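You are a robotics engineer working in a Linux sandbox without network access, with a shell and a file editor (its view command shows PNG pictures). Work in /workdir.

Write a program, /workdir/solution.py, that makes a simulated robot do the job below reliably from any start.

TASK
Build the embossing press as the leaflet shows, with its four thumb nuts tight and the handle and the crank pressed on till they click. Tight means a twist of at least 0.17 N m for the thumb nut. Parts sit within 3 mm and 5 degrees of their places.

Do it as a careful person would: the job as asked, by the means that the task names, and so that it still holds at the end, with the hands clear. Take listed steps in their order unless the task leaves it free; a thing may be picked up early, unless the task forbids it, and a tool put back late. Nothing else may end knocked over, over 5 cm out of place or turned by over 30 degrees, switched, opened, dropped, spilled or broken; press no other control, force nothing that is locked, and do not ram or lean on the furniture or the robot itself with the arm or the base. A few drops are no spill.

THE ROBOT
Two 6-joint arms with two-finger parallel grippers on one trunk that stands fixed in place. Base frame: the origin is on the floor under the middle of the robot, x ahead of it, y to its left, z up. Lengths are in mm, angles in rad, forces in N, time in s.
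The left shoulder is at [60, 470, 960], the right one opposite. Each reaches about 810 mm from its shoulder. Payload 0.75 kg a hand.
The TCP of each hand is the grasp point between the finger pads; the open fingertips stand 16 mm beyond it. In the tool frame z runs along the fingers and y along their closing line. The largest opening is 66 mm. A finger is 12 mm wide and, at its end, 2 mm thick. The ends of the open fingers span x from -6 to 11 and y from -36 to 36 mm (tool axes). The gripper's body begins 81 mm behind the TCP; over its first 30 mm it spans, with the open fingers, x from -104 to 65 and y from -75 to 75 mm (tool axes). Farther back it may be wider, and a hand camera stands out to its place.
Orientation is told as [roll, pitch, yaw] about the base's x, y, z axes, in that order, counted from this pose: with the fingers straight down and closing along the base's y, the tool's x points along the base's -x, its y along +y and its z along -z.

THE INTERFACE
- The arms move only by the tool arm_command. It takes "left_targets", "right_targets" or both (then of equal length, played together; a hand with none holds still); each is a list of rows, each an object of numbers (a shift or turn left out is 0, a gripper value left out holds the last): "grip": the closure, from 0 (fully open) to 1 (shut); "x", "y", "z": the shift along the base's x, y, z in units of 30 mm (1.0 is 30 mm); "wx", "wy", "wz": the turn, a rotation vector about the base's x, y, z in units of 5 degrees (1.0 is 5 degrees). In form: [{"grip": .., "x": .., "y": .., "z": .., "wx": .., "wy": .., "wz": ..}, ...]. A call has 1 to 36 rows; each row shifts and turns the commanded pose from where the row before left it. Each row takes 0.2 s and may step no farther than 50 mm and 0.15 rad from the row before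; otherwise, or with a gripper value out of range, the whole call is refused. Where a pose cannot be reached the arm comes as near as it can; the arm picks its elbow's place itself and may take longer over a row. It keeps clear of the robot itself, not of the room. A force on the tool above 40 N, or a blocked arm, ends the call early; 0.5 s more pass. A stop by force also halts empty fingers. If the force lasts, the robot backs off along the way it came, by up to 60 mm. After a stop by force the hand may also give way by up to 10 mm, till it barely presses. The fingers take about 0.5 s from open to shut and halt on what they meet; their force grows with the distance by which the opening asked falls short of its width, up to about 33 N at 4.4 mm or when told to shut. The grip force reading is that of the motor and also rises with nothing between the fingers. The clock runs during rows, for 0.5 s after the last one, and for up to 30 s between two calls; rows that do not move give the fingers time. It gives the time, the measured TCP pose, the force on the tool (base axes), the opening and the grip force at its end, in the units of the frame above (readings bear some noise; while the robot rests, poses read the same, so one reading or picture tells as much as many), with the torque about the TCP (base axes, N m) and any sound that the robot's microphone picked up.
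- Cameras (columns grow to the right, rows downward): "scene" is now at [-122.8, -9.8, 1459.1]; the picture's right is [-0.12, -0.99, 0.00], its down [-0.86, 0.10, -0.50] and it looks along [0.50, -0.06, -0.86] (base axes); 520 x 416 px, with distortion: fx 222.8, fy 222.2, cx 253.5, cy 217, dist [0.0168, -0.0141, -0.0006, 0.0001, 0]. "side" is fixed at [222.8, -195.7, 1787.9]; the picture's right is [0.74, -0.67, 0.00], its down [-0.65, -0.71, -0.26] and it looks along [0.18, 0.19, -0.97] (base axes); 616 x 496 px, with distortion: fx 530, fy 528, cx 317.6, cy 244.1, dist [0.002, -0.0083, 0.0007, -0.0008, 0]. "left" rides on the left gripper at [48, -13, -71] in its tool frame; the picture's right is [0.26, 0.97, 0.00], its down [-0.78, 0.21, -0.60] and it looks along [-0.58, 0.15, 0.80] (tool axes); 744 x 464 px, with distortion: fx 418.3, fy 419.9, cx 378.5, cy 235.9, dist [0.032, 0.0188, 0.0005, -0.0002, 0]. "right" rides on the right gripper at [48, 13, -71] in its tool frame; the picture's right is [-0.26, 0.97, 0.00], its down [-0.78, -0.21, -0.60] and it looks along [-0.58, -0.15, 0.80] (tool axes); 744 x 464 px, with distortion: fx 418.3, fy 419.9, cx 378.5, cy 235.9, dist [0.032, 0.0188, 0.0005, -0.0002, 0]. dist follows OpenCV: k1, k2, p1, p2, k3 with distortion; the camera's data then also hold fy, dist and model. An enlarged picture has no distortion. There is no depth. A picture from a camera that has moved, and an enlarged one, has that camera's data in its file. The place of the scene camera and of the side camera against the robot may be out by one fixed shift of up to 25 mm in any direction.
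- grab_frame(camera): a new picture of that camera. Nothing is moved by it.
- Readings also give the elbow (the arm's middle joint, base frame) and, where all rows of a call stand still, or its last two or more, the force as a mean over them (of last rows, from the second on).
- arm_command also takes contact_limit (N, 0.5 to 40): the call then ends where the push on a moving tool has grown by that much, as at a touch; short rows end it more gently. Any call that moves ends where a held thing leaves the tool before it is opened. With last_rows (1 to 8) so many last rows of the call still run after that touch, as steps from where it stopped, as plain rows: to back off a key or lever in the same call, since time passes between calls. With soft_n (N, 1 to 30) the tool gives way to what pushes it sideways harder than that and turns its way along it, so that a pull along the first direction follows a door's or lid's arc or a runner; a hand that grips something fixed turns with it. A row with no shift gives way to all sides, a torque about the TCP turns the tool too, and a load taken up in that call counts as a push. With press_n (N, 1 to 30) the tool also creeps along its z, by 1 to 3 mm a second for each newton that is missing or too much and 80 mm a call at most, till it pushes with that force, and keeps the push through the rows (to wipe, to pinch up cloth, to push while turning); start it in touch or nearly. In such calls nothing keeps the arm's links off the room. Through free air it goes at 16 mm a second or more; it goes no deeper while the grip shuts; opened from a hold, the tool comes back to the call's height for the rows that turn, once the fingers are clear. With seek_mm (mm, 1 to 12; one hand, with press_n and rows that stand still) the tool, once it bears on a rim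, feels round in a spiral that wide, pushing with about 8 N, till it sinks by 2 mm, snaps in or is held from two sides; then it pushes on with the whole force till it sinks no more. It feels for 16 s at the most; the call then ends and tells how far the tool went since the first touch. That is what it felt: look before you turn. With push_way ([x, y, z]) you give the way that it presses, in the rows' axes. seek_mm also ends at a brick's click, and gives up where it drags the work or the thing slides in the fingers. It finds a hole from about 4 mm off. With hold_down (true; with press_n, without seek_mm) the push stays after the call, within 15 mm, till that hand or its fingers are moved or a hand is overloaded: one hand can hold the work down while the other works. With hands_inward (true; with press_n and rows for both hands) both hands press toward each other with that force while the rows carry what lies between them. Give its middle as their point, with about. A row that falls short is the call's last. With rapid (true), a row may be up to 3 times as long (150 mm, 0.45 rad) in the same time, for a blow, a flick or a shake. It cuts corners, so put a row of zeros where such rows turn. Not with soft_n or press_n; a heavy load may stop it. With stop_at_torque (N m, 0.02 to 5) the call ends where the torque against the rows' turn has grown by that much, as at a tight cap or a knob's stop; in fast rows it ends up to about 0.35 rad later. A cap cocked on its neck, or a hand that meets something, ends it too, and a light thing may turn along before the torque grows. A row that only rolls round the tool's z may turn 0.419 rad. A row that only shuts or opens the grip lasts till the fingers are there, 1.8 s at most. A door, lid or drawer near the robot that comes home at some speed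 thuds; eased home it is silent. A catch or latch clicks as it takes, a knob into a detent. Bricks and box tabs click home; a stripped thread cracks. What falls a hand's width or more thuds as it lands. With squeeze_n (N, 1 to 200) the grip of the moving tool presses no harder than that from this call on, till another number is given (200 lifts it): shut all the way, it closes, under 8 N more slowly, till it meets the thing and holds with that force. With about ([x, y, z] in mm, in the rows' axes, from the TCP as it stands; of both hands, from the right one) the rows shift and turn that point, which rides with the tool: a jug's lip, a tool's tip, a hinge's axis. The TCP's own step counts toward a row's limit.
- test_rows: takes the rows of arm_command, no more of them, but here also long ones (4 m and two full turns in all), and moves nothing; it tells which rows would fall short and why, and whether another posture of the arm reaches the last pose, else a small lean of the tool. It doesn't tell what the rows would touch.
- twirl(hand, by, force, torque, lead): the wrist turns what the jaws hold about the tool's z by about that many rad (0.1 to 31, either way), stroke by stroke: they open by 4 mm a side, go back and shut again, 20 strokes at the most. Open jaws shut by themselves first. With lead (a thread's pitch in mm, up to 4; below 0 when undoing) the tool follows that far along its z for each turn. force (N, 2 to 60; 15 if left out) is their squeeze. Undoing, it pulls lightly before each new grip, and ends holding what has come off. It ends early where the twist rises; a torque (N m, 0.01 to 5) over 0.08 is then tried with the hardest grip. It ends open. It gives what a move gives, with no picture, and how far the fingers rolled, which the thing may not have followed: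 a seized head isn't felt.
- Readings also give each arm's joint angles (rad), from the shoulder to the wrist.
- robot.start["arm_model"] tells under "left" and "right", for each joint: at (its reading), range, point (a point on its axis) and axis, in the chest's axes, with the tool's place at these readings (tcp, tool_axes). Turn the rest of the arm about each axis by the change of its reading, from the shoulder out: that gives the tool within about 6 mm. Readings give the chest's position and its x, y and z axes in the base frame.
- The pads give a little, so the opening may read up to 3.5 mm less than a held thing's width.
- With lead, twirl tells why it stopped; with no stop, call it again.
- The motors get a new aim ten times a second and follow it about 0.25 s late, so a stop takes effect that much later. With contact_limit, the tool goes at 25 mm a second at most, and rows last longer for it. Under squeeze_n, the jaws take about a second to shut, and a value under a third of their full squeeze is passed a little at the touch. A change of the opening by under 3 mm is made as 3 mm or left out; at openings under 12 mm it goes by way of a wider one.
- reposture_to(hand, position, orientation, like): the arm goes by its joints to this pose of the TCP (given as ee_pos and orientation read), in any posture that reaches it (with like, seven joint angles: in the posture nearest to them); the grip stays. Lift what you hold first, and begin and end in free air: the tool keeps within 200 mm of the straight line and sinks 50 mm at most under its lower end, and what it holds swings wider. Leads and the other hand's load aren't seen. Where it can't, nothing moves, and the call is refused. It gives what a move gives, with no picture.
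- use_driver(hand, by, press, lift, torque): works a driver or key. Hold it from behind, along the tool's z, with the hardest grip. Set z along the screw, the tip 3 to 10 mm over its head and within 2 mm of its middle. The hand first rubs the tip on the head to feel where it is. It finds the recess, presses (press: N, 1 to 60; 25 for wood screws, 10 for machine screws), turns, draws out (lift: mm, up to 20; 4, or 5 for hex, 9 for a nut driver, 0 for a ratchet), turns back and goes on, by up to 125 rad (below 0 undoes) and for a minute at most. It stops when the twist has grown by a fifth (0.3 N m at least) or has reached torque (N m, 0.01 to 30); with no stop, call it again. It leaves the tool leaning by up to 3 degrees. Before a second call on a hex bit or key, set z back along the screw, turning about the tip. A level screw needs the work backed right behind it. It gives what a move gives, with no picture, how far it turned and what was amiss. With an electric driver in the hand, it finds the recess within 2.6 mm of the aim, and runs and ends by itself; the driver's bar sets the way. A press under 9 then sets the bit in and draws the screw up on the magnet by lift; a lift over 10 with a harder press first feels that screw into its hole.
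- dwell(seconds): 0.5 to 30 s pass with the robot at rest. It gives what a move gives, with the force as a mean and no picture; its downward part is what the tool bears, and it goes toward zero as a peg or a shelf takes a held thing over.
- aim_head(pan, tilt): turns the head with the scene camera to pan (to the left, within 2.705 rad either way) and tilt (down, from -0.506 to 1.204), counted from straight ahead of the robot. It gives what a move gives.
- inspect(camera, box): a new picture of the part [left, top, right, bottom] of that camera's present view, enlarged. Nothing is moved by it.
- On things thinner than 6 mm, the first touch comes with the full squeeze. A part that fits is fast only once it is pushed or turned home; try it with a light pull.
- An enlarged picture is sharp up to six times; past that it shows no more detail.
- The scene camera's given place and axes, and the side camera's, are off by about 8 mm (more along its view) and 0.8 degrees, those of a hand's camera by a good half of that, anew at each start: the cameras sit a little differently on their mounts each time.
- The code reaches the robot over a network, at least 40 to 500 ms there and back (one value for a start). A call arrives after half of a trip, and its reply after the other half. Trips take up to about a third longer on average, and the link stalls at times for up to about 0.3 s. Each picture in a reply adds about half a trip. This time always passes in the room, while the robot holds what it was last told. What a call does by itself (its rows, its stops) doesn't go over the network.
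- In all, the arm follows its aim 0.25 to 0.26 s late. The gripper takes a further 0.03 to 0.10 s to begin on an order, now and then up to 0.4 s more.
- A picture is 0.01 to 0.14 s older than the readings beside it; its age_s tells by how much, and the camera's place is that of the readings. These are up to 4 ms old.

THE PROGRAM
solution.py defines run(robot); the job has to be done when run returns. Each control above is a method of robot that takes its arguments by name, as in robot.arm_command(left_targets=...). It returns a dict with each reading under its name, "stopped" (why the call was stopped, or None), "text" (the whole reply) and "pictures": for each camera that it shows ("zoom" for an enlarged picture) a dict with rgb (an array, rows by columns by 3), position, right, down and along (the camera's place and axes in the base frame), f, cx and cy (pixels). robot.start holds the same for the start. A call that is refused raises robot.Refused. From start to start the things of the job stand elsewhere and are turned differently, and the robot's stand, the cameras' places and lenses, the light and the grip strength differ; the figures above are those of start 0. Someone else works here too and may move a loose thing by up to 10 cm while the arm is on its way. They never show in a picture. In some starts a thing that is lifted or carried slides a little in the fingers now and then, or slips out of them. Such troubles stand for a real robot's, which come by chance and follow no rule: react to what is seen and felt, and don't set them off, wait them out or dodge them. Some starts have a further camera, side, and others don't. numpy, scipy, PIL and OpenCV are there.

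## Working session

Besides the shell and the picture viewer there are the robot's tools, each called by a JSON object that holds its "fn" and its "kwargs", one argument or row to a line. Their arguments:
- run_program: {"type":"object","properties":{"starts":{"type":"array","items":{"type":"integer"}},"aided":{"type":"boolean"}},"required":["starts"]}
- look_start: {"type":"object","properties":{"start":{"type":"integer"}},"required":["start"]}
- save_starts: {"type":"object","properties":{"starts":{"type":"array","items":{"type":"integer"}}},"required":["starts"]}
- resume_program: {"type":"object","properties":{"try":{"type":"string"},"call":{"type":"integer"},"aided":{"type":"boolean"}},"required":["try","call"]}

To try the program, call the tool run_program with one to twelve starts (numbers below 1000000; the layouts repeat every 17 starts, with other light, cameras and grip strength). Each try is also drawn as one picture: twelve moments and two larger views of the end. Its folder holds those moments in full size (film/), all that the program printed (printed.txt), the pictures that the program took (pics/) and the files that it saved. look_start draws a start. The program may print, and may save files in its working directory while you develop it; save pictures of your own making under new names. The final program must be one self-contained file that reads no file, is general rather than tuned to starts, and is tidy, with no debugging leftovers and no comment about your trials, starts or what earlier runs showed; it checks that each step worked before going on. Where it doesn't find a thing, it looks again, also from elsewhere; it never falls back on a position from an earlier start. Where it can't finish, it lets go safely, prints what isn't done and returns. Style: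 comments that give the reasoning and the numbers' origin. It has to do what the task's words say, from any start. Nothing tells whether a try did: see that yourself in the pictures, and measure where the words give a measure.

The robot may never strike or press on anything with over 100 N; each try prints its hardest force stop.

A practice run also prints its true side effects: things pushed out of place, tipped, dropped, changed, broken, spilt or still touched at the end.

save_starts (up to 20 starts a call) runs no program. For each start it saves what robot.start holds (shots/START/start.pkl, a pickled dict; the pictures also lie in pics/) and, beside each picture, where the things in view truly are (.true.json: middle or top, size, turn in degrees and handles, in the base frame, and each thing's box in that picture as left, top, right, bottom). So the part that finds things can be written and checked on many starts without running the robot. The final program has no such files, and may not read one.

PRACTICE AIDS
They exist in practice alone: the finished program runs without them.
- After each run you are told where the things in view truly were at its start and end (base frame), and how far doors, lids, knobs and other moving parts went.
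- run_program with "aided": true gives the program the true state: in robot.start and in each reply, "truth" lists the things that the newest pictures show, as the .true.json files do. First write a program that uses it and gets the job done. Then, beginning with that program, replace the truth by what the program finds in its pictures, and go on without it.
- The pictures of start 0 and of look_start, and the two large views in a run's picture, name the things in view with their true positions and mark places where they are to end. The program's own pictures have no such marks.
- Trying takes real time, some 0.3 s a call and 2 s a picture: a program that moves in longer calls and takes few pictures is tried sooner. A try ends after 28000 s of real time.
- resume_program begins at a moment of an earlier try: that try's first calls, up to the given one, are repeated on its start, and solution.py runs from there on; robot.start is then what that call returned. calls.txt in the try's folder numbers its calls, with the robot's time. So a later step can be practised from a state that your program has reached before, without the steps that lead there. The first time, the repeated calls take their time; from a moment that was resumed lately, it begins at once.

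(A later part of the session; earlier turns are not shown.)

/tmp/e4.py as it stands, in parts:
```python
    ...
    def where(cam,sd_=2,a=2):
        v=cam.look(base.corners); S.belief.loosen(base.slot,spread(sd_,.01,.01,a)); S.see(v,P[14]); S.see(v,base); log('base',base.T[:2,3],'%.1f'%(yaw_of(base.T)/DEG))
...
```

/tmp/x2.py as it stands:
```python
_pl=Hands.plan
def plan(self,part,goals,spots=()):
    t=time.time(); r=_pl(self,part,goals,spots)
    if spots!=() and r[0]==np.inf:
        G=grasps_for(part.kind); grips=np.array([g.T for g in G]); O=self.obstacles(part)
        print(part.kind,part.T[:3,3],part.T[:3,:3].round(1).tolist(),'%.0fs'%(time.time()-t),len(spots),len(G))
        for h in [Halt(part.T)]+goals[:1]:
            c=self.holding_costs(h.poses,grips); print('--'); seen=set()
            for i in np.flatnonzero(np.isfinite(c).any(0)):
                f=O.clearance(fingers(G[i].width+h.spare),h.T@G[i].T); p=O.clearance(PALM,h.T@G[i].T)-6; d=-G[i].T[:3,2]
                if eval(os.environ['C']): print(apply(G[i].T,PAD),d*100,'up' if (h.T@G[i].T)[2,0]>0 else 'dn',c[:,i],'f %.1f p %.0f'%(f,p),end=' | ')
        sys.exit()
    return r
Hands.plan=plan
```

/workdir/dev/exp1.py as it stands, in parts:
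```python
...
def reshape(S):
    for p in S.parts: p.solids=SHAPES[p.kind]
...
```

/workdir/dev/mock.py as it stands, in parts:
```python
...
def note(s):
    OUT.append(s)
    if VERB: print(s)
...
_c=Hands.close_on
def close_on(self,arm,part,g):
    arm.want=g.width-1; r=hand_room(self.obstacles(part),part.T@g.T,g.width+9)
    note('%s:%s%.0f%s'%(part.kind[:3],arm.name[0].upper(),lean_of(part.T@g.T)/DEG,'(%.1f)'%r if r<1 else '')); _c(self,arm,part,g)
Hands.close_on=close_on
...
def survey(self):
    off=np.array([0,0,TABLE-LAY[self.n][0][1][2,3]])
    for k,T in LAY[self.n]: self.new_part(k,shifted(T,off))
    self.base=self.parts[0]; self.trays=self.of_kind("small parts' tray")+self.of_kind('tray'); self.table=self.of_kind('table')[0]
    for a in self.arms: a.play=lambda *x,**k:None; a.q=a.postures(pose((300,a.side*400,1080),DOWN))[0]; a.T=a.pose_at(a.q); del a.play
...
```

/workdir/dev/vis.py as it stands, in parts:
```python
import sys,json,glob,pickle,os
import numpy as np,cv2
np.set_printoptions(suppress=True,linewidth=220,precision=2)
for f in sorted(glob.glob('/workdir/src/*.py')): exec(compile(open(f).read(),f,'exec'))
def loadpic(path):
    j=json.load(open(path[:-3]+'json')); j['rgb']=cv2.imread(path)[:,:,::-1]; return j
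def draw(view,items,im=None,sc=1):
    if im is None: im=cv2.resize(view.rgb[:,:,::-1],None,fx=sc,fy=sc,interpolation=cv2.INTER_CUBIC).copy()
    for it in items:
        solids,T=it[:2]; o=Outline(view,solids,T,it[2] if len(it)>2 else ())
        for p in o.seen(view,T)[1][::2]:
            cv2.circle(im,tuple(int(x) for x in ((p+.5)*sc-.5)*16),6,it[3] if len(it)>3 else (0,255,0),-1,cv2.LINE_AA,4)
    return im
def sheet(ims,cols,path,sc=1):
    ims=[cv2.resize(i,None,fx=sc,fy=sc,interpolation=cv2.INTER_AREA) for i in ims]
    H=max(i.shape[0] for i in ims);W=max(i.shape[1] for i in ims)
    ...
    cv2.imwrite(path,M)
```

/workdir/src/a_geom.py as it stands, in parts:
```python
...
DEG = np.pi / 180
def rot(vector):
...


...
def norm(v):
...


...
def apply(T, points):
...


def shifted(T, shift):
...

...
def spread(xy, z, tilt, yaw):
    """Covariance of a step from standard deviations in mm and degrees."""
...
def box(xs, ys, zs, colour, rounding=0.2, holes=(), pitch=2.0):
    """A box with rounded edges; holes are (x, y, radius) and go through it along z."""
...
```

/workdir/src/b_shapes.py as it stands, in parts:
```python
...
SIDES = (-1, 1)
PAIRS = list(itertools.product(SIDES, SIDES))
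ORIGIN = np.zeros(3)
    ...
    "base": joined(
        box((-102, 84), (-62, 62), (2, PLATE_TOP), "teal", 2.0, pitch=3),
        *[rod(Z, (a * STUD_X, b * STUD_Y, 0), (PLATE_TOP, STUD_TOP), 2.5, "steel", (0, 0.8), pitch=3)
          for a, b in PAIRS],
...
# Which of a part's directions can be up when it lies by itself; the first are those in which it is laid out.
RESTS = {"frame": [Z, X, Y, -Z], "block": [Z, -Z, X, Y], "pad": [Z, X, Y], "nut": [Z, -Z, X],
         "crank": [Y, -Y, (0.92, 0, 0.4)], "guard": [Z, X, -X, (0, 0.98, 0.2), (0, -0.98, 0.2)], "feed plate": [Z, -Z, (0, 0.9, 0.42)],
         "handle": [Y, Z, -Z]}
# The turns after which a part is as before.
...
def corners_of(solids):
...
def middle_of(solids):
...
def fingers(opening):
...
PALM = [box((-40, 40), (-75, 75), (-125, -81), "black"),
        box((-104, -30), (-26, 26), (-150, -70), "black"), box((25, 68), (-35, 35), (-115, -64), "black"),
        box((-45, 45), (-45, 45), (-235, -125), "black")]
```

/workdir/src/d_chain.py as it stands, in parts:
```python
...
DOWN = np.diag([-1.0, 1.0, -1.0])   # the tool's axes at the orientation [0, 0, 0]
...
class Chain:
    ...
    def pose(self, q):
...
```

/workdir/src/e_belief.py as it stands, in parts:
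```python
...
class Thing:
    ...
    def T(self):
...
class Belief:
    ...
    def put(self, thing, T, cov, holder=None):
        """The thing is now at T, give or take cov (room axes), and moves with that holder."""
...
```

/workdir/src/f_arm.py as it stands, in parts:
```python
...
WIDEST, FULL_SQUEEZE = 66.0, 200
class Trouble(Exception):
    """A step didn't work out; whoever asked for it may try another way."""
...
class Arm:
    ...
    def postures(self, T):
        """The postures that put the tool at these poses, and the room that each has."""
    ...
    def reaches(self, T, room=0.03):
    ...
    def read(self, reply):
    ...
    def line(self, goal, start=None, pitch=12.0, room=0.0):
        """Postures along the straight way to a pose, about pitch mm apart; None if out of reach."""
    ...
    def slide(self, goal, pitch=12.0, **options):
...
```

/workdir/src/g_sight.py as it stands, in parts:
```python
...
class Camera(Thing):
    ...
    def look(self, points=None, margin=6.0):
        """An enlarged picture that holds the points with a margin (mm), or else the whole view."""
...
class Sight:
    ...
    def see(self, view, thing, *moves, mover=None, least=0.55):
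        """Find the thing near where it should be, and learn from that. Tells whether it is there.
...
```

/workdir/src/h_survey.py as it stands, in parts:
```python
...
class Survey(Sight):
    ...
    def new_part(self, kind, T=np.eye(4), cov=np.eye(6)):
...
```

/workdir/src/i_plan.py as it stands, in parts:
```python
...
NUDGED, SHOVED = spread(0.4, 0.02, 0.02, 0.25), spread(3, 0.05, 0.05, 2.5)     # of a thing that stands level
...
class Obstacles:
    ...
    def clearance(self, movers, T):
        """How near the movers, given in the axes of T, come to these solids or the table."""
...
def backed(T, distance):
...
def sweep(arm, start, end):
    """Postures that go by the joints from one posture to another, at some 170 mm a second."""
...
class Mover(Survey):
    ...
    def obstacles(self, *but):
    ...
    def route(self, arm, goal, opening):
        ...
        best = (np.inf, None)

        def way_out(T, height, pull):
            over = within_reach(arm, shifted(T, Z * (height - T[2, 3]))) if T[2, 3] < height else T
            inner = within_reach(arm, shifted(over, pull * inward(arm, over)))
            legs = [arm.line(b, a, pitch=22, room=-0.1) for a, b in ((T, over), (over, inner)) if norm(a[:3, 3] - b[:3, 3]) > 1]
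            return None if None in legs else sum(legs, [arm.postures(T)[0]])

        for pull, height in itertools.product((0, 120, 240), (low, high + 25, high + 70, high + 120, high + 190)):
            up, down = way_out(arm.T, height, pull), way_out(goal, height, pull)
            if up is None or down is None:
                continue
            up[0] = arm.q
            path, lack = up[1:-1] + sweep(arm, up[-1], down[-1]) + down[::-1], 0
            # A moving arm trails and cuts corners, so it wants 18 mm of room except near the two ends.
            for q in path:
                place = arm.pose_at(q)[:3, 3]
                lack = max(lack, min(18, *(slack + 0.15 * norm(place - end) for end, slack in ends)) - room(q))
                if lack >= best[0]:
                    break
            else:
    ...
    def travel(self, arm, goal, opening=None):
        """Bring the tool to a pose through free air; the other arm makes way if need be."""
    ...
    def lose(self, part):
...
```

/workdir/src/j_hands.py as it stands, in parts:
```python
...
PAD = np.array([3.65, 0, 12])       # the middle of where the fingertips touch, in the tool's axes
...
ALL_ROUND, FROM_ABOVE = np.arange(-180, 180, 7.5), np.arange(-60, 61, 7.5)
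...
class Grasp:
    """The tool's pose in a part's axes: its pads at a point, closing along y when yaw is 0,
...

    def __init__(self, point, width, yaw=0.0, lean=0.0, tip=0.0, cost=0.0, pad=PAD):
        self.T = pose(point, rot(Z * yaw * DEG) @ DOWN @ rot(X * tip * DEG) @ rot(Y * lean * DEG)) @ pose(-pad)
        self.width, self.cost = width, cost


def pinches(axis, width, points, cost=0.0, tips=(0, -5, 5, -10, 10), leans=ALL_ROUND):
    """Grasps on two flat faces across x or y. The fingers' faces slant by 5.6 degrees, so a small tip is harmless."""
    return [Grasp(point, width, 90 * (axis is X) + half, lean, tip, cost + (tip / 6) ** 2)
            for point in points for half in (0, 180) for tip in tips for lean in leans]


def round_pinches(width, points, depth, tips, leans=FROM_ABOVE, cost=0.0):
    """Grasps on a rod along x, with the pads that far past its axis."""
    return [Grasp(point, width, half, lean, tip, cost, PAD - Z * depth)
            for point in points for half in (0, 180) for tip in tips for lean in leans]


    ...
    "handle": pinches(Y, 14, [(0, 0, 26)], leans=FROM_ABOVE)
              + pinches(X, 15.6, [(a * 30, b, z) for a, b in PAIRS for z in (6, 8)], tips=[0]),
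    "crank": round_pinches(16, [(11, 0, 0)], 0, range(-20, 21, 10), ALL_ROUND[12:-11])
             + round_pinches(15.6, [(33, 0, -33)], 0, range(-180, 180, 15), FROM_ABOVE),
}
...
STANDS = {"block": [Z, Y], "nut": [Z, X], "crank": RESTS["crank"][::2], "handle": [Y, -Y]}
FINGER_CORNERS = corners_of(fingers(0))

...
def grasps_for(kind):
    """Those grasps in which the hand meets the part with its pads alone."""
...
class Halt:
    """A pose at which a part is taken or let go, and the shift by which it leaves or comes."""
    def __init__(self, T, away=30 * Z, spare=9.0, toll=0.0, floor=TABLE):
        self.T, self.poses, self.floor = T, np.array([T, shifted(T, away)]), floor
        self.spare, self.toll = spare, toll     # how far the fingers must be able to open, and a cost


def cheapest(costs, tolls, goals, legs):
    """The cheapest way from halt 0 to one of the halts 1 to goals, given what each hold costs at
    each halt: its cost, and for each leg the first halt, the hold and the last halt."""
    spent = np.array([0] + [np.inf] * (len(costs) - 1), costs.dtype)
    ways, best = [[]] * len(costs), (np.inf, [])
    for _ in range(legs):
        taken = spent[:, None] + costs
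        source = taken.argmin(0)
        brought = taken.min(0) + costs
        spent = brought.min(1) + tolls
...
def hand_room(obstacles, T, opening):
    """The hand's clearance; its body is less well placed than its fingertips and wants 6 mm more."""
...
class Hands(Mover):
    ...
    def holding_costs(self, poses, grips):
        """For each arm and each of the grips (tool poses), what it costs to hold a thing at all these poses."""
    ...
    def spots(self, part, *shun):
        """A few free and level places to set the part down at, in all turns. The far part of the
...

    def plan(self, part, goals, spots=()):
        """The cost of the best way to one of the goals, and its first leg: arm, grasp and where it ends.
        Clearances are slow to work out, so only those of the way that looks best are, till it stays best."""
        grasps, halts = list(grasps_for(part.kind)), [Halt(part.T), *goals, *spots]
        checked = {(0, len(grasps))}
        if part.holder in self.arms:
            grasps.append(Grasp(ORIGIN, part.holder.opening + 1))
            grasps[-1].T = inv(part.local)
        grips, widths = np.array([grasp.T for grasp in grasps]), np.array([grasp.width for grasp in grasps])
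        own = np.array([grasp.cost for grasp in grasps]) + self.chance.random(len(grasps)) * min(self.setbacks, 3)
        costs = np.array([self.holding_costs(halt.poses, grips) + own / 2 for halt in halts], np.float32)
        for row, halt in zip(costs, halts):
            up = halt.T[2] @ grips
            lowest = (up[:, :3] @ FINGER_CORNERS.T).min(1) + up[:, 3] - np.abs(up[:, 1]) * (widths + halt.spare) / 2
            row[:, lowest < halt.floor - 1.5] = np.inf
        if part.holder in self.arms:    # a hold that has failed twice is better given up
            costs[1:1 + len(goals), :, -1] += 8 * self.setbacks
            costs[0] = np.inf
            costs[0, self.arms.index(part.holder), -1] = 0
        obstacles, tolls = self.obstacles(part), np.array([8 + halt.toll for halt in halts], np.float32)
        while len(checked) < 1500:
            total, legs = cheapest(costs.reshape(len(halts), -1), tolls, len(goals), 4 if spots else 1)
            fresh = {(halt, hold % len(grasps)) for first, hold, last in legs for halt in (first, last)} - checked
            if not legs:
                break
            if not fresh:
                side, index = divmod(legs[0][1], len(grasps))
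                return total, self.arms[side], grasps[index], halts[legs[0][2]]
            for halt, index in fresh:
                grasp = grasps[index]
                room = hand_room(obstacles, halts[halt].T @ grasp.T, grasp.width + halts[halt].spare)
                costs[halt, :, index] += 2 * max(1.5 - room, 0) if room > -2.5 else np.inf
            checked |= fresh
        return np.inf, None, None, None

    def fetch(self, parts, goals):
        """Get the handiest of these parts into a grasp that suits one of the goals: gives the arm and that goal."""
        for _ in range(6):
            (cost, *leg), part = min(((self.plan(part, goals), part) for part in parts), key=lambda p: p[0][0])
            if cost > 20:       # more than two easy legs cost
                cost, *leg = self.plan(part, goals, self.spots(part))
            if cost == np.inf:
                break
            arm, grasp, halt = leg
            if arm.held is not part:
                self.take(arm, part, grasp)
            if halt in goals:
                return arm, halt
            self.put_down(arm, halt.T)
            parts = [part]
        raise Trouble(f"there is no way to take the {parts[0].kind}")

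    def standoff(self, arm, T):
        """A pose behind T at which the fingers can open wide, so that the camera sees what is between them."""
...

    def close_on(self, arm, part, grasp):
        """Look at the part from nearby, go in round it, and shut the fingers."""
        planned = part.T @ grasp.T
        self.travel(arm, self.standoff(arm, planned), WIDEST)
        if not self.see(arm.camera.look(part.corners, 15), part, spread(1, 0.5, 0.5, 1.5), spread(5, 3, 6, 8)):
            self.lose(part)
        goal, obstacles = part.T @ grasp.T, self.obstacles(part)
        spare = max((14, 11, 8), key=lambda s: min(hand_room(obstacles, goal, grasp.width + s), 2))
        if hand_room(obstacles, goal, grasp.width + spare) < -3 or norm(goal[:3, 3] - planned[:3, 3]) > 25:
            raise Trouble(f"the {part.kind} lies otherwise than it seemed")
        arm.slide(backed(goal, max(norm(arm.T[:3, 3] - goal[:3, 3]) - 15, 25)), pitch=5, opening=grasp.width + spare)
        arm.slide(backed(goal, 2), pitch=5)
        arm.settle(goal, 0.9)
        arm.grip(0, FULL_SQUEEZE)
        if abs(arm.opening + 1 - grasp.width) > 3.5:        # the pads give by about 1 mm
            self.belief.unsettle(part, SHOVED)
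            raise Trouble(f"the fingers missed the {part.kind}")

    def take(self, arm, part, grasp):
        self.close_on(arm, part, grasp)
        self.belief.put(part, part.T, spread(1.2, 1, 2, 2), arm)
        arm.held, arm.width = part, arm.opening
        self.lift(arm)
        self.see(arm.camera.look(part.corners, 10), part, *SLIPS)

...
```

```bash
cd /workdir; python - <<'E'
p='src/j_hands.py'; s=open(p).read()
s=s.replace('''across x or y. The''','''across an axis. The''').replace("90 * (axis is X) + half, lean, tip, cost","90 * (axis is X) + half, lean, 90 * (axis is Z) + tip, cost")
s=s.replace('''              + pinches(X, 15.6, [(a * 30, b, z) for a, b in PAIRS for z in (6, 8)], tips=[0]),''','''              + pinches(Z, 9.7, [(0, b, 26) for b in SIDES])
              + pinches(X, 15.6, [(a * 30, b, z) for a, b in PAIRS for z in (6, 8)], tips=(0, -7, 7)),''')
open(p,'w').write(s)
E
export OMP_NUM_THREADS=1 OPENBLAS_NUM_THREADS=1; (ONLY=crank,handle python dev/mock.py 3 11 1 > /tmp/m1.txt & X=/tmp/x2.py C="f>-2.5 and p>-2.5 and h is goals[0] and d[2]>.7 and G[i].width==16" ONLY=crank,handle python dev/mock.py 5 | sed 's/\.\([] ]\)/\1/g; s/  */ /g' | cut -c1-1500; wait); cat /tmp/m1.txt | cut -c1-400
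```

```text
crank [395 222 756] [[-1.0, 0.0, 0.0], [0.0, 0.0, 1.0], [0.0, 1.0, -0.0]] 21s 360 838
--
--
[11 0 0] [ 13 -34 93] up [3 1] f 2.5 p -1 | [11 0 0] [ 13 -17 98] up [inf 2] f 2.2 p 1 | [11 0 0] [ 26 -17 95] up [inf 1] f 5.1 p 5 | [11 0 0] [ 38 -16 91] up [inf 2] f 5.1 p -1 | [11 0 0] [13 17 98] up [inf 2] f 2.2 p 1 | [11 0 0] [26 17 95] up [inf 1] f 5.1 p 5 | [11 0 0] [38 16 91] up [inf 2] f 5.1 p 9 | [11 0 0] [50 15 85] up [inf 4] f 5.0 p 10 | [11 0 0] [13 34 93] up [inf 1] f 2.5 p -1 | [11 0 0] [26 33 91] up [inf 1] f 5.1 p 4 | [11 0 0] [38 32 87] up [inf 2] f 5.1 p 9 | [11 0 0] [50 30 81] up [inf 2] f 5.0 p 12 | [11 0 0] [61 27 75] dn [inf 3] f 4.9 p 17 | [11 0 0] [50 30 81] dn [inf 2] f 5.0 p 17 | [11 0 0] [38 32 87] dn [inf 2] f 5.0 p 12 | [11 0 0] [26 33 91] dn [inf 1] f 5.2 p 6 | [11 0 0] [13 34 93] dn [inf 1] f -0.4 p 2 | [11 0 0] [50 15 85] dn [inf 4] f 5.0 p 17 | [11 0 0] [38 16 91] dn [inf 2] f 5.0 p 12 | [11 0 0] [26 17 95] dn [inf 1] f 5.1 p 10 | [11 0 0] [13 17 98] dn [inf 1] f -2.3 p 7 | [11 0 0] [38 -0 92] dn [inf 3] f 5.1 p 15 | [11 0 0] [26 -0 97] dn [inf 1] f 5.2 p 15 | [11 0 0] [13 -0 99] dn [inf 0] f -2.0 p 12 | [11 0 0] [ 38 -16 91] dn [inf 2] f 5.0 p 2 | [11 0 0] [ 26 -17 95] dn [inf 1] f 5.2 p 10 | [11 0 0] [ 13 -17 98] dn [inf 1] f -2.3 p 8 | [11 0 0] [ 13 -34 93] dn [3 1] f -0.4 p 0 | 
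## 3 74s cpu 125s sim blo:L8>[490. 165.] AT [385. -20.] -126 cra:L37>[343. 144.] cra:R46>30 press:L0 press:R56 !!there is no way to take the handle !!there is no way to take the handle FAILED
## 11 15s cpu 107s sim AT [470. -15.] -132 cra:L52(0.8)>[382.  60.] cra:R44>25 press:L15 press:R65 !!there is no way to take the handle !!there is no way to take the handle FAILED
## 1 18s cpu 127s sim blo:L15>[415. 375.] AT [465. -70.] -135 cra:L37>[441.  97.] cra:R38>36 press:L25 press:R60 !!there is no way to take the handle !!there is no way to take the handle FAILED
```

```bash
cd /workdir; python - <<'E'
p='src/j_hands.py'; s=open(p).read()
s=s.replace('''            lowest = (up[:, :3] @ FINGER_CORNERS.T).min(1) + up[:, 3] - np.abs(up[:, 1]) * (widths + halt.spare) / 2
            row[:, lowest < halt.floor - 1.5] = np.inf
''','''            tips = (up[:, :3] @ FINGER_CORNERS.T).min(1) - np.abs(up[:, 1]) * (widths + halt.spare) / 2
            row[:, up[:, 3] + np.minimum(tips, (up[:, :3] @ PALM_CORNERS.T).min(1) - 10) < halt.floor - 1.5] = np.inf
''').replace("FINGER_CORNERS = corners_of(fingers(0))","FINGER_CORNERS, PALM_CORNERS = corners_of(fingers(0)), corners_of(PALM)")
open(p,'w').write(s)
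E
cat > /tmp/x2.py <<'E'
_pl=Hands.plan
def plan(self,part,goals,spots=()):
    t=time.time(); r=_pl(self,part,goals,spots)
    if spots!=() and r[0]==np.inf and not self.setbacks:
        G=grasps_for(part.kind); grips=np.array([g.T for g in G]); O=self.obstacles(part)
        print(part.kind,part.T[:3,3],part.T[:3,:3].round(1).tolist(),'%.0fs'%(time.time()-t),len(spots),len(G),np.array([apply(s.T,middle_of(part.solids))[:2] for s in spots[::36]]).ravel())
        for h in [Halt(part.T)]+goals[:1]:
            c=self.holding_costs(h.poses,grips); ok=np.flatnonzero(np.isfinite(c).any(0))
            f=np.array([O.clearance(fingers(G[i].width+h.spare),h.T@G[i].T) for i in ok]); p=np.array([O.clearance(PALM,h.T@G[i].T)-6 for i in ok])
            good=ok[(f>-2.5)&(p>-2.5)]
            n=[np.isfinite(self.holding_costs(s.poses,grips[good])+c[:,good]).any() for s in spots] if len(good) else []
            print(' reach',np.isfinite(c).sum(1),'fing',(f>-2.5).sum(),'palm',(p>-2.5).sum(),'all',np.isfinite(c[:,good]).sum(1),'spots',np.reshape(n,(-1,18)).sum(1))
    return r
Hands.plan=plan
E
export OMP_NUM_THREADS=1 OPENBLAS_NUM_THREADS=1 X=/tmp/x2.py ONLY=crank,handle; ( python dev/mock.py 11 1 > /tmp/m1.txt & python dev/mock.py 5 3 >/tmp/m2.txt; wait); cat /tmp/m1.txt /tmp/m2.txt| sed 's/\.\([] ]\)/\1/g; s/  */ /g' | cut -c1-300
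```

```text
handle [763 217 749] [[-0.8, 0.1, -0.6], [-0.6, 0.1, 0.8], [0.1, 1.0, -0.0]] 4s 360 2166 [ 460 195 610 -90 535 180 475 255 550 240 460 315 640 -30 520 300 550 -120 640 60]
 reach [0 0] fing 0 palm 0 all [0 0] spots []
 reach [58 39] fing 97 palm 97 all [58 39] spots [ 0 18 0 0 0 13 0 18 0 14 0 18 0 0 0 18 0 0 0 0]
## 11 17s cpu 107s sim AT [470 -15] -132 cra:L52(0.8)>[382 60] cra:R44>25 press:L15 press:R65 !!there is no way to take the handle !!there is no way to take the handle FAILED
handle [673 95 750] [[-1.0, -0.1, 0.3], [0.3, -0.0, 1.0], [-0.1, 1.0, 0.0]] 4s 360 2166 [ 460 135 550 120 475 195 535 180 460 255 610 -150 520 240 625 15 550 -180 430 375]
 reach [10 0] fing 4 palm 0 all [0 0] spots []
 reach [41 81] fing 115 palm 115 all [41 81] spots [ 0 16 0 11 0 18 0 13 0 18 7 7 0 17 0 0 11 11 0 18]
## 1 19s cpu 136s sim blo:L15>[415 375] AT [465 -70] -135 cra:L52(0.7)>[382 15] cra:R22>45 press:L25 press:R60 !!there is no way to take the handle !!there is no way to take the handle FAILED
crank [395 222 756] [[-1.0, 0.0, 0.0], [0.0, 0.0, 1.0], [0.0, 1.0, -0.0]] 2s 360 838 [ 520 0 490 -60 445 -120 325 195 400 180 520 90 520 -120 370 240 295 -150 445 225]
 reach [159 9] fing 59 palm 60 all [43 0] spots [12 7 7 6 4 5 18 16 18 14 18 8 0 0 18 16 11 7 18 13]
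 reach [ 84 238] fing 171 palm 52 all [ 2 41] spots [ 6 13 7 14 11 16 2 16 0 14 0 11 8 11 0 13 18 18 0 9]
## 5 13s cpu 33s sim blo:L0>[445 165] AT [350 -5] -122 !!there is no way to take the crank !!there is no way to take the crank FAILED
handle [673 205 749] [[-0.8, 0.0, 0.6], [0.6, 0.0, 0.8], [0.0, 1.0, -0.0]] 34s 360 2166 [ 535 -75 370 180 445 180 385 240 460 240 550 -15 550 75 370 300 445 300 490 -120]
 reach [42 0] fing 42 palm 28 all [28 0] spots [ 0 0 18 0 18 0 18 0 18 0 4 0 8 0 18 0 18 0 0 0]
 reach [137 108] fing 219 palm 219 all [137 108] spots [ 8 8 0 18 0 18 0 18 0 18 5 8 0 8 0 18 0 18 12 12]
## 3 77s cpu 138s sim blo:L8>[490 165] AT [385 -20] -126 cra:L52(0.1)>[333 157] cra:R46>30 press:L0 press:R56 !!there is no way to take the handle !!there is no way to take the handle FAILED
```

```bash
cd /workdir; cat > /tmp/x3.py <<'E'
_ch=cheapest; N=[0]
def cheapest(costs,tolls,goals,legs):
    r=_ch(costs,tolls,goals,legs)
    if legs>1:
        N[0]+=1
        f=sys._getframe(1).f_locals; G=f['grasps']; H=f['halts']
        if f['part'].kind==os.environ['K'] and (N[0]%int(os.environ['E'])==1 or not r[1]):
            print(N[0],r[0],[(int(a),'LR'[h//len(G)],str(apply(G[h%len(G)].T,PAD)),str(-100*G[h%len(G)].T[:3,2]),int(b),[round(float(hand_room(f['obstacles'],H[k].T@G[h%len(G)].T,G[h%len(G)].width+H[k].spare)),1) for k in (a,b)]) for a,h,b in r[1]])
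            if not r[1] or N[0]>600:
                w=np.array([g.width for g in G]); c=np.isfinite(f['costs'][1+goals:]).reshape(-1,2,18,2,len(G))
                for ww in set(w): print(ww,c[...,w==ww].any(-1).sum(2).reshape(-1,4).T)
                sys.exit()
    return r
E
export OMP_NUM_THREADS=1 OPENBLAS_NUM_THREADS=1 X=/tmp/x3.py ONLY=crank,handle; ( K=crank E=60 python dev/mock.py 5 > /tmp/m1.txt & K=handle E=150 python dev/mock.py 3 >/tmp/m2.txt; wait); cat /tmp/m1.txt /tmp/m2.txt| sed 's/\.\([] ]\)/\1/g; s/  */ /g' | cut -c1-300
```

```text
1 27.450254 [(0, 'L', '[ 33 0 -33]', '[79 61 0]', 25, [-3.4, -42.8]), (25, 'R', '[11 0 0]', '[50 30 81]', 1, [2.7, 5.0])]
4 inf []
16.0 [[ 0 0 0 0 0 0 0 0 0 0]
 [ 0 0 0 0 0 0 0 0 0 0]
 [ 9 6 6 18 18 18 1 18 8 18]
 [ 9 18 18 6 4 4 18 0 18 0]]
15.6 [[12 7 4 18 18 18 0 18 11 18]
 [13 18 18 3 1 2 18 0 18 0]
 [18 18 18 18 18 18 3 18 18 18]
 [18 18 18 17 8 11 18 0 18 0]]
151 27.022858 [(0, 'L', '[ 0 -1 26]', '[50 87 -0]', 297, [2.0, -1.5]), (297, 'L', '[-30 1 8]', '[ 0 92 38]', 2, [0.5, 1.9])]
301 27.624813 [(0, 'L', '[ 0 1 26]', '[50 87 -0]', 87, [4.0, -7.9]), (87, 'L', '[30 -1 8]', '[ 0 92 38]', 2, [-1.5, 1.9])]
451 28.254986 [(0, 'L', '[ 0 1 26]', '[50 87 -0]', 259, [4.0, 0.4]), (259, 'L', '[-30 -1 8]', '[ 0 92 38]', 2, [-1.6, 1.9])]
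601 28.964743 [(0, 'L', '[ 0 1 26]', '[38 92 -8]', 302, [3.3, -0.3]), (302, 'L', '[30 1 8]', '[ 0 92 38]', 2, [0.4, 1.9])]
9.7 [[ 1 18 18 18 18 8 16 18 18 0]
 [18 2 0 0 0 11 0 0 0 18]
 [ 1 18 18 18 18 8 16 18 18 0]
 [18 2 0 0 0 11 0 0 0 18]]
14.0 [[0 0 0 0 0 0 0 0 0 0]
 [0 0 0 0 0 0 0 0 0 0]
 [0 0 0 0 0 0 0 0 0 0]
 [0 0 0 0 0 0 0 0 0 0]]
15.6 [[ 3 18 18 18 18 10 16 18 18 3]
 [18 4 0 0 0 12 2 0 0 18]
 [ 3 18 18 18 18 10 16 18 18 3]
 [18 4 0 0 0 12 2 0 0 18]]
```

```bash
cd /workdir; python - <<'E'
p='src/b_shapes.py'; s=open(p).read()
s=s.replace('''"teal", 2.0, pitch=3),
''','''"teal", 2.0, pitch=3), box((-80, 60), (-40, 40), (0, 2), "teal", pitch=80),
''')
s=s.replace('''RESTS = {"frame": [Z, X, Y, -Z], "block": [Z, -Z, X, Y], "pad": [Z, X, Y], "nut": [Z, -Z, X],
         "crank": [Y, -Y, (0.92, 0, 0.4)], "guard": [Z, X, -X, (0, 0.98, 0.2), (0, -0.98, 0.2)], "feed plate": [Z, -Z, (0, 0.9, 0.42)],
         "handle": [Y, Z, -Z]}''','''RESTS = {"frame": [Z, X, Y, -Z], "block": [Z, -Z, X, Y], "pad": [Z, X, Y], "nut": [Z, -Z, X],
         "crank": [Y, -Y, (0.92, 0, 0.4)], "guard": [Z, X, -X, (0, 0.98, 0.2), (0, -0.98, 0.2)],
         "feed plate": [Z, -Z, (0, 0.9, 0.42)], "handle": [Y, Z, -Z]}''')
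open(p,'w').write(s)
p='src/j_hands.py'; s=open(p).read()
a=s.index("        for row, halt in zip(costs, halts):"); b=s.index("        obstacles, tolls =")
s=s[:a]+'''        over_floor = np.array([cramp(halt.floor_room(grips, widths)) for halt in halts])
        costs += over_floor[:, None]
'''+s[b:]
s=s.replace('''                costs[halt, :, index] += 2 * max(1.5 - room, 0) if room > -2.5 else np.inf
''','''                costs[halt, :, index] += max(cramp(room) - over_floor[halt, index] - 2 * (halt > len(goals)), 0)
''')
s=s.replace('''how far the fingers must be able to open, and a cost
''','''how far the fingers must be able to open, and a cost

    def floor_room(self, grips, widths):
        up = self.T[2] @ grips
        tips = (up[:, :3] @ FINGER_CORNERS.T).min(1) - np.abs(up[:, 1]) * (widths + self.spare) / 2
        return up[:, 3] - self.floor + np.minimum(tips, (up[:, :3] @ PALM_CORNERS.T).min(1) - 8)


def cramp(room):
    """The cost of having only so much room; the soft arm puts up with a little overlap."""
    return np.where(room > -2.5, 2 * np.maximum(1.5 - room, 0), np.inf)
''')
s=s.replace("round_pinches(15.6, [(33, 0, -33)], 0, range(-180, 180, 15), FROM_ABOVE),","round_pinches(15.6, [(36, 0, -33)], -1, range(-180, 180, 10)),")
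s=s.replace('''    def __init__(self, point, width, yaw=0.0, lean=0.0, tip=0.0, cost=0.0, pad=PAD):
        self.T = pose(point, rot(Z * yaw * DEG) @ DOWN @ rot(X * tip * DEG) @ rot(Y * lean * DEG)) @ pose(-pad)
        self.width, self.cost = width, cost
''','''    def __init__(self, point, width, yaw=0.0, lean=0.0, tip=0.0, cost=0.0, pad=PAD, askew=ORIGIN):
        axes = rot(askew * DEG) @ rot(Z * yaw * DEG) @ DOWN @ rot(X * tip * DEG) @ rot(Y * lean * DEG)
        self.T, self.width, self.cost = pose(point, axes) @ pose(-pad), width, cost
''')
s=s.replace('''def round_pinches(''','''def rough_pinches(axis, width, point, up, angles):
    """Grasps askew on a part that lies too far off for a square one: the fingers' edges, 12 mm apart, hold it."""
    return [Grasp(point, width / np.cos(angle * DEG) + 12 * np.tan(angle * DEG), 90 * (axis is X) + half, lean,
                  90 * (axis is Z), 6 + angle / 4, askew=up * side * angle)
            for angle in angles for side in SIDES for half in (0, 180) for lean in ALL_ROUND]


def round_pinches(''')
s=s.replace('''              + pinches(Z, 9.7, [(0, b, 26) for b in SIDES])
''','''              + pinches(Z, 9.7, [(0, b, 26) for b in SIDES], tips=(0, -7, 7)) + rough_pinches(Z, 9.7, (0, 2, 26), Y, (15, 30, 42))
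              + [g for a in SIDES for g in rough_pinches(X, 15.6, (a * 30, 2, 6), Y, (12, 24))]
''').replace("[(a * 30, b, z) for a, b in PAIRS for z in (6, 8)], tips=(0, -7, 7))","[(a * 30, b, z) for a, b in PAIRS for z in (6, 8)], tips=[0])")
open(p,'w').write(s)
p='dev/mock.py'; s=open(p).read()
s=s.replace("self.new_part(k,shifted(T,off))","self.new_part(k,shifted(T,off*(k=='base')))"); open(p,'w').write(s)
E
export OMP_NUM_THREADS=1 OPENBLAS_NUM_THREADS=1 X=/tmp/x2.py ONLY=crank,handle; ( python dev/mock.py 11 1 2 4 6 7 8 9 > /tmp/m1.txt & python dev/mock.py 5 3 10 12 13 14 15 16 17 >/tmp/m2.txt; wait); cat /tmp/m1.txt /tmp/m2.txt| sed 's/\.\([] ]\)/\1/g; s/  */ /g' | cut -c1-220
```

```text
handle [763 217 747] [[-0.8, 0.1, -0.6], [-0.6, 0.1, 0.8], [0.1, 1.0, -0.0]] 3s 360 1619 [ 460 195 610 -90 535 180 475 255 550 240 460 315 640 -30 520 300 550 -120 640 60]
 reach [0 0] fing 0 palm 0 all [0 0] spots []
 reach [34 39] fing 68 palm 73 all [29 39] spots [ 0 18 0 0 0 13 0 18 0 14 0 18 0 0 0 18 0 0 0 0]
## 11 15s cpu 108s sim AT [470 -15] -132 cra:L52>[382 60] cra:R44>25 press:L15 press:R65 !!there is no way to take the handle !!there is no way to take the handle FAILED
handle [673 95 748] [[-1.0, -0.1, 0.3], [0.3, -0.0, 1.0], [-0.1, 1.0, 0.0]] 3s 360 1619 [ 460 135 550 120 475 195 535 180 460 255 610 -150 520 240 625 15 550 -180 430 375]
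 reach [6 0] fing 2 palm 0 all [0 0] spots []
 reach [22 68] fing 83 palm 88 all [18 66] spots [ 0 16 0 10 0 18 0 13 0 18 7 6 0 17 0 0 11 9 0 18]
## 1 15s cpu 135s sim blo:L15>[415 375] AT [465 -70] -135 cra:L52>[382 15] cra:R22>45 press:L25 press:R60 !!there is no way to take the handle !!there is no way to take the handle FAILED
## 2 11s cpu 58s sim AT [370 -60] -127 cra:L53>[328 114] LACK8 LACK8 cra:R22>46 LACK19 LACK19 !!the right arm has no free way>46 LACK19 LACK19 !!the right arm has no free way FAILED
## 4 12s cpu 83s sim blo:L0>[325 375] AT [375 -70] -128 cra:L53>[328 99] LACK7 LACK7 cra:R22>46 LACK18 LACK18 !!the right arm has no free way>46 LACK18 LACK18 !!the right arm has no free way FAILED
## 6 9s cpu 205s sim blo:L0>[340 405] AT [400 -10] -126 cra:L52>[318 112] cra:R38>36 press:L0 press:R61 han:L22>22 press:R0
## 7 6s cpu 54s sim AT [415 -20] -128 cra:L52>[318 67] cra:R24>48 LACK17 LACK9 LACK22 !!the right arm has no free way>48 LACK13 LACK13 !!the right arm has no free way FAILED
## 8 11s cpu 230s sim blo:L0>[340 405] han:L22>[523 397] AT [375 -40] -126 cra:L52>[358 144] LACK7 LACK7 cra:R46>30 press:L5 press:R64 han:L23>67 press:R0
## 9 12s cpu 81s sim blo:L8>[325 345] AT [ 370 -110] -131 cra:L53>[382 75] cra:R22>46 LACK16 LACK16 !!the right arm has no free way>46 LACK22 LACK22 !!the right arm has no free way FAILED
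## 5 18s cpu 33s sim blo:L0>[445 165] AT [350 -5] -122 cra:L48(-1.9) LACK26 LACK26 !!the left arm has no free way cra:L48(-1.9) LACK26 LACK26 !!the left arm has no free way FAILED
## 3 16s cpu 234s sim blo:L8>[490 165] AT [385 -20] -126 cra:L52>[333 157] cra:R46>30 press:L0 press:R56 han:L30>[445 168] han:L30>60 LACK17 LACK17 !!the left arm has no free way>60 LACK7 LACK7 press:R0
## 10 17s cpu 212s sim AT [375 -10] -124 cra:L53>[343 159] LACK12 LACK12 cra:R46>30 press:L0 press:R64 han:L17>[342 192] han:L30>60 LACK20 LACK20 !!the left arm has no free way>60 LACK12 LACK12 press:R0
## 12 8s cpu 179s sim AT [375 -5] -124 cra:L52>[343 174] LACK12 LACK12 cra:R44(0.3)>25 press:L0 press:R64 han:L12>7 press:L0
## 13 11s cpu 58s sim AT [ 370 -100] -130 cra:L52>[328 69] cra:R22>46 LACK21 LACK21 !!the right arm has no free way>46 LACK21 LACK21 !!the right arm has no free way FAILED
## 14 22s cpu 244s sim blo:L8>[280 390] AT [350 -20] -123 cra:L53(0.0)>[301 180] cra:L1>[321 157] cra:R38>36 press:L0 press:R56 han:L13(-2.0)>[340 207] han:L23(0.4)>67 LACK10 LACK10 press:L0
## 15 14s cpu 169s sim AT [360 -10] -123 cra:L53(0.0)>[328 159] LACK13 LACK13 !!the left arm has no free way>[328 159] LACK13 LACK13 cra:R37>31 press:L0 press:R60 han:L21>53(-0.1) LACK11 press:L0
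## 16 9s cpu 55s sim AT [ 385 -125] -133 cra:L52>[337 45] cra:R22>46 LACK25 LACK19 LACK25 !!the right arm has no free way>46 LACK26 LACK26 !!the right arm has no free way FAILED
## 17 14s cpu 234s sim blo:L0>[520 165] AT [420 -5] -128 cra:L52>[331 90] cra:R38>36 press:L5 press:R60 han:L40>[415 222] han:L23>67 press:L5
```

```bash
cd /workdir; python - <<'E'
p='src/j_hands.py'; s=open(p).read()
a=s.index("def rough_pinches("); b=s.index("def round_pinches(")
s=s[:a]+s[b:]
s=s.replace(''', pad=PAD, askew=ORIGIN):
        axes = rot(askew * DEG) @ rot(Z''',''', pad=PAD):
        axes = rot(Z''')
s=s.replace('''              + pinches(Z, 9.7, [(0, b, 26) for b in SIDES], tips=(0, -7, 7)) + rough_pinches(Z, 9.7, (0, 2, 26), Y, (15, 30, 42))
              + [g for a in SIDES for g in rough_pinches(X, 15.6, (a * 30, 2, 6), Y, (12, 24))]
''','''              + pinches(Z, 9.7, [(x, 2 * b, 26) for x in (0, -8, 8) for b in SIDES], tips=(0, -7, 7))
''')
s=s.replace('''    def plan(self, part, goals, spots=()):''','''    def plan(self, part, goals, spots=(), swing=0):''')
s=s.replace("[Halt(part.T), *goals, *spots]","[swung(part, swing), *goals, *spots]")
s=s.replace("        obstacles, tolls = self.obstacles(part), np.array([8 + halt.toll for halt in halts], np.float32)\n","        obstacles, tolls = [self.obstacles(), self.obstacles(part)], np.array([8 + halt.toll for halt in halts], np.float32)\n")
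s=s.replace("room = hand_room(obstacles, halts[halt].T","room = hand_room(obstacles[min(halt, 1)], halts[halt].T")
s=s.replace('''def cramp(room):''','''def swung(part, angle):
    """Where a part is when fingers that came askew, and so wider open, have turned it by shutting (degrees)."""
    return Halt(pose(part.middle, rot(Z * angle * DEG)) @ shifted(part.T, -part.middle), spare=9 + 0.7 * abs(angle))


def cramp(room):''')
a=s.index("            if cost > 20:"); b=s.index("            if halt in goals:")
s=s[:a]+'''            swing, spots = 0, self.spots(part) if cost > 20 else ()      # two easy legs cost 20
            for angle in (0, -15, 15, -30, 30, -45, 45):
                if cost > (45 if angle else 20):
                    other, *first = self.plan(part, goals, spots, angle)
                    if other + abs(angle) / 3 < cost:
                        cost, leg, swing = other + abs(angle) / 3, first, angle
            if cost == np.inf:
                break
            arm, grasp, halt = leg
            if arm.held is not part:
                self.take(arm, part, grasp, swing)
'''+s[b:]
a=s.index("    def close_on("); b=s.index("        arm.slide(backed(goal, max(norm")
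s=s[:a]+'''    def close_on(self, arm, part, grasp, swing=0):
        """Look at the part from nearby, go in round it, and shut the fingers."""
        planned = swung(part, swing).T @ grasp.T
        self.travel(arm, self.standoff(arm, planned), WIDEST)
        if not self.see(arm.camera.look(part.corners, 15), part, NUDGED, spread(5, 3, 6, 8)):
            self.lose(part)
        halt, obstacles = swung(part, swing), self.obstacles()
        goal = halt.T @ grasp.T
        spare = max(halt.spare + np.array([5, 2, -1]), key=lambda s: min(hand_room(obstacles, goal, grasp.width + s), 2))
        if hand_room(obstacles, goal, grasp.width + spare) < -3 or norm(goal[:3, 3] - planned[:3, 3]) > 25:
            raise Trouble(f"the {part.kind} lies otherwise than it seemed")
'''+s[b:]
s=s.replace('''    def take(self, arm, part, grasp):
        self.close_on(arm, part, grasp)
        self.belief.put(part, part.T, spread(1.2, 1, 2, 2), arm)''','''    def take(self, arm, part, grasp, swing):
        self.close_on(arm, part, grasp, swing)
        self.belief.put(part, swung(part, swing).T, spread(1.2 + abs(swing) / 10, 1, 2, 2), arm)''')
open(p,'w').write(s)
p='src/i_plan.py'; s=open(p).read()
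a=s.index("            legs = [arm.line(b, a"); b=s.index("        for pull, height in")
s=s[:a]+'''            path = [arm.postures(T)[0]]
            for start, end in ((T, over), (over, inner)):       # through a straight wrist, only the joints' way leads
                if norm(start[:3, 3] - end[:3, 3]) > 1 and arm.reaches(end, 0):
                    path += arm.line(end, start, pitch=22) or sweep(arm, path[-1], arm.postures(end)[0])
            return path

'''+s[b:]
s=s.replace('''            if up is None or down is None:
                continue
''','')
open(p,'w').write(s)
p='dev/mock.py'; s=open(p).read()
s=s.replace("def close_on(self,arm,part,g):","def close_on(self,arm,part,g,sw=0):").replace("_c(self,arm,part,g)","sw and note('sw%d'%sw); _c(self,arm,part,g,sw)"); open(p,'w').write(s)
E
export OMP_NUM_THREADS=1 OPENBLAS_NUM_THREADS=1 ONLY=crank,handle; ( python dev/mock.py 11 1 2 4 6 7 8 9 > /tmp/m1.txt & python dev/mock.py 5 3 10 12 13 14 15 16 17 >/tmp/m2.txt; wait); cat /tmp/m1.txt /tmp/m2.txt| sed 's/\.\([] ]\)/\1/g; s/  */ /g; s/cpu.*AT//' | cut -c1-200
```

```text
## 11 49s  [470 -15] -132 cra:L52>[382 60] cra:R44>25 press:L15 press:R65 !!there is no way to take the handle !!there is no way to take the handle FAILED
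## 1 11s  [465 -70] -135 cra:L52>[382 15] cra:R22>45 press:L25 press:R60 han:L34(-2.2)>[465 123] han:L23>68 press:R0
## 2 12s  [370 -60] -127 cra:L53>[328 114] cra:R22>46 press:L5 press:R60 han:L28>[355 162] han:L23>67 press:R0
## 4 31s  [375 -70] -128 cra:L53>[328 99] cra:R22>46 press:L10 press:R60 han:L28(-1.7) sw45>[342 138] han:L23>67 press:R0
## 6 9s  [400 -10] -126 cra:L52>[318 112] cra:R38>36 press:L0 press:R61 han:L22>22 press:R0
## 7 10s  [415 -20] -128 cra:L52>[318 67] cra:R24>48 press:L5 press:R61 han:L34(-1.9)>[475 192] han:L23>67 press:R0
## 8 11s  [375 -40] -126 cra:L52>[358 144] cra:R46>30 press:L5 press:R64 han:L23>67 press:R0
## 9 10s  [ 370 -110] -131 cra:L53>[382 75] cra:R22>46 press:L20 press:R56 !!the right arm doesn't reach press:L20 press:R56 !!the right arm doesn't reach FAILED
## 5 22s  [350 -5] -122 cra:L48(-1.9) LACK12 LACK12>[301 195] cra:L1>[321 172] cra:R38>36 press:L0 press:R56 han:L23(0.4)>68(0.5) press:L0
## 3 12s  [385 -20] -126 cra:L52>[333 157] cra:R46>30 press:L0 press:R56 han:L30>[445 168] han:L23>68 press:R0
## 10 14s  [375 -10] -124 cra:L53>[343 159] cra:R46>30 press:L0 press:R64 han:L17>[342 192] han:L23>67 press:L0
## 12 5s  [375 -5] -124 cra:L52>[343 174] cra:R44(0.3)>25 press:L0 press:R64 han:L12>7 press:L0
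## 13 5s  [ 370 -100] -130 cra:L52>[328 69] cra:R22>46 press:L15 press:R56 !!the right arm doesn't reach press:L15 press:R56 !!the right arm doesn't reach FAILED
## 14 21s  [350 -20] -123 cra:L53(0.0)>[301 180] cra:L1>[321 157] cra:R38>36 press:L0 press:R56 han:L13(-2.0)>[340 207] han:L23(0.4)>67 LACK10 LACK10 press:L0
## 15 10s  [360 -10] -123 cra:L53(0.0)>[328 159] cra:R37>31 press:L0 press:R60 han:L21>53(-0.1) press:L0
## 16 14s  [ 385 -125] -133 cra:L52>[337 45] cra:R22>46 press:L25 press:R60 han:L39(-1.0) sw-15>[370 87] han:R23>68 press:R0
## 17 13s  [420 -5] -128 cra:L52>[331 90] cra:R38>36 press:L5 press:R60 han:L40>[415 222] han:L23>67 press:L5
```

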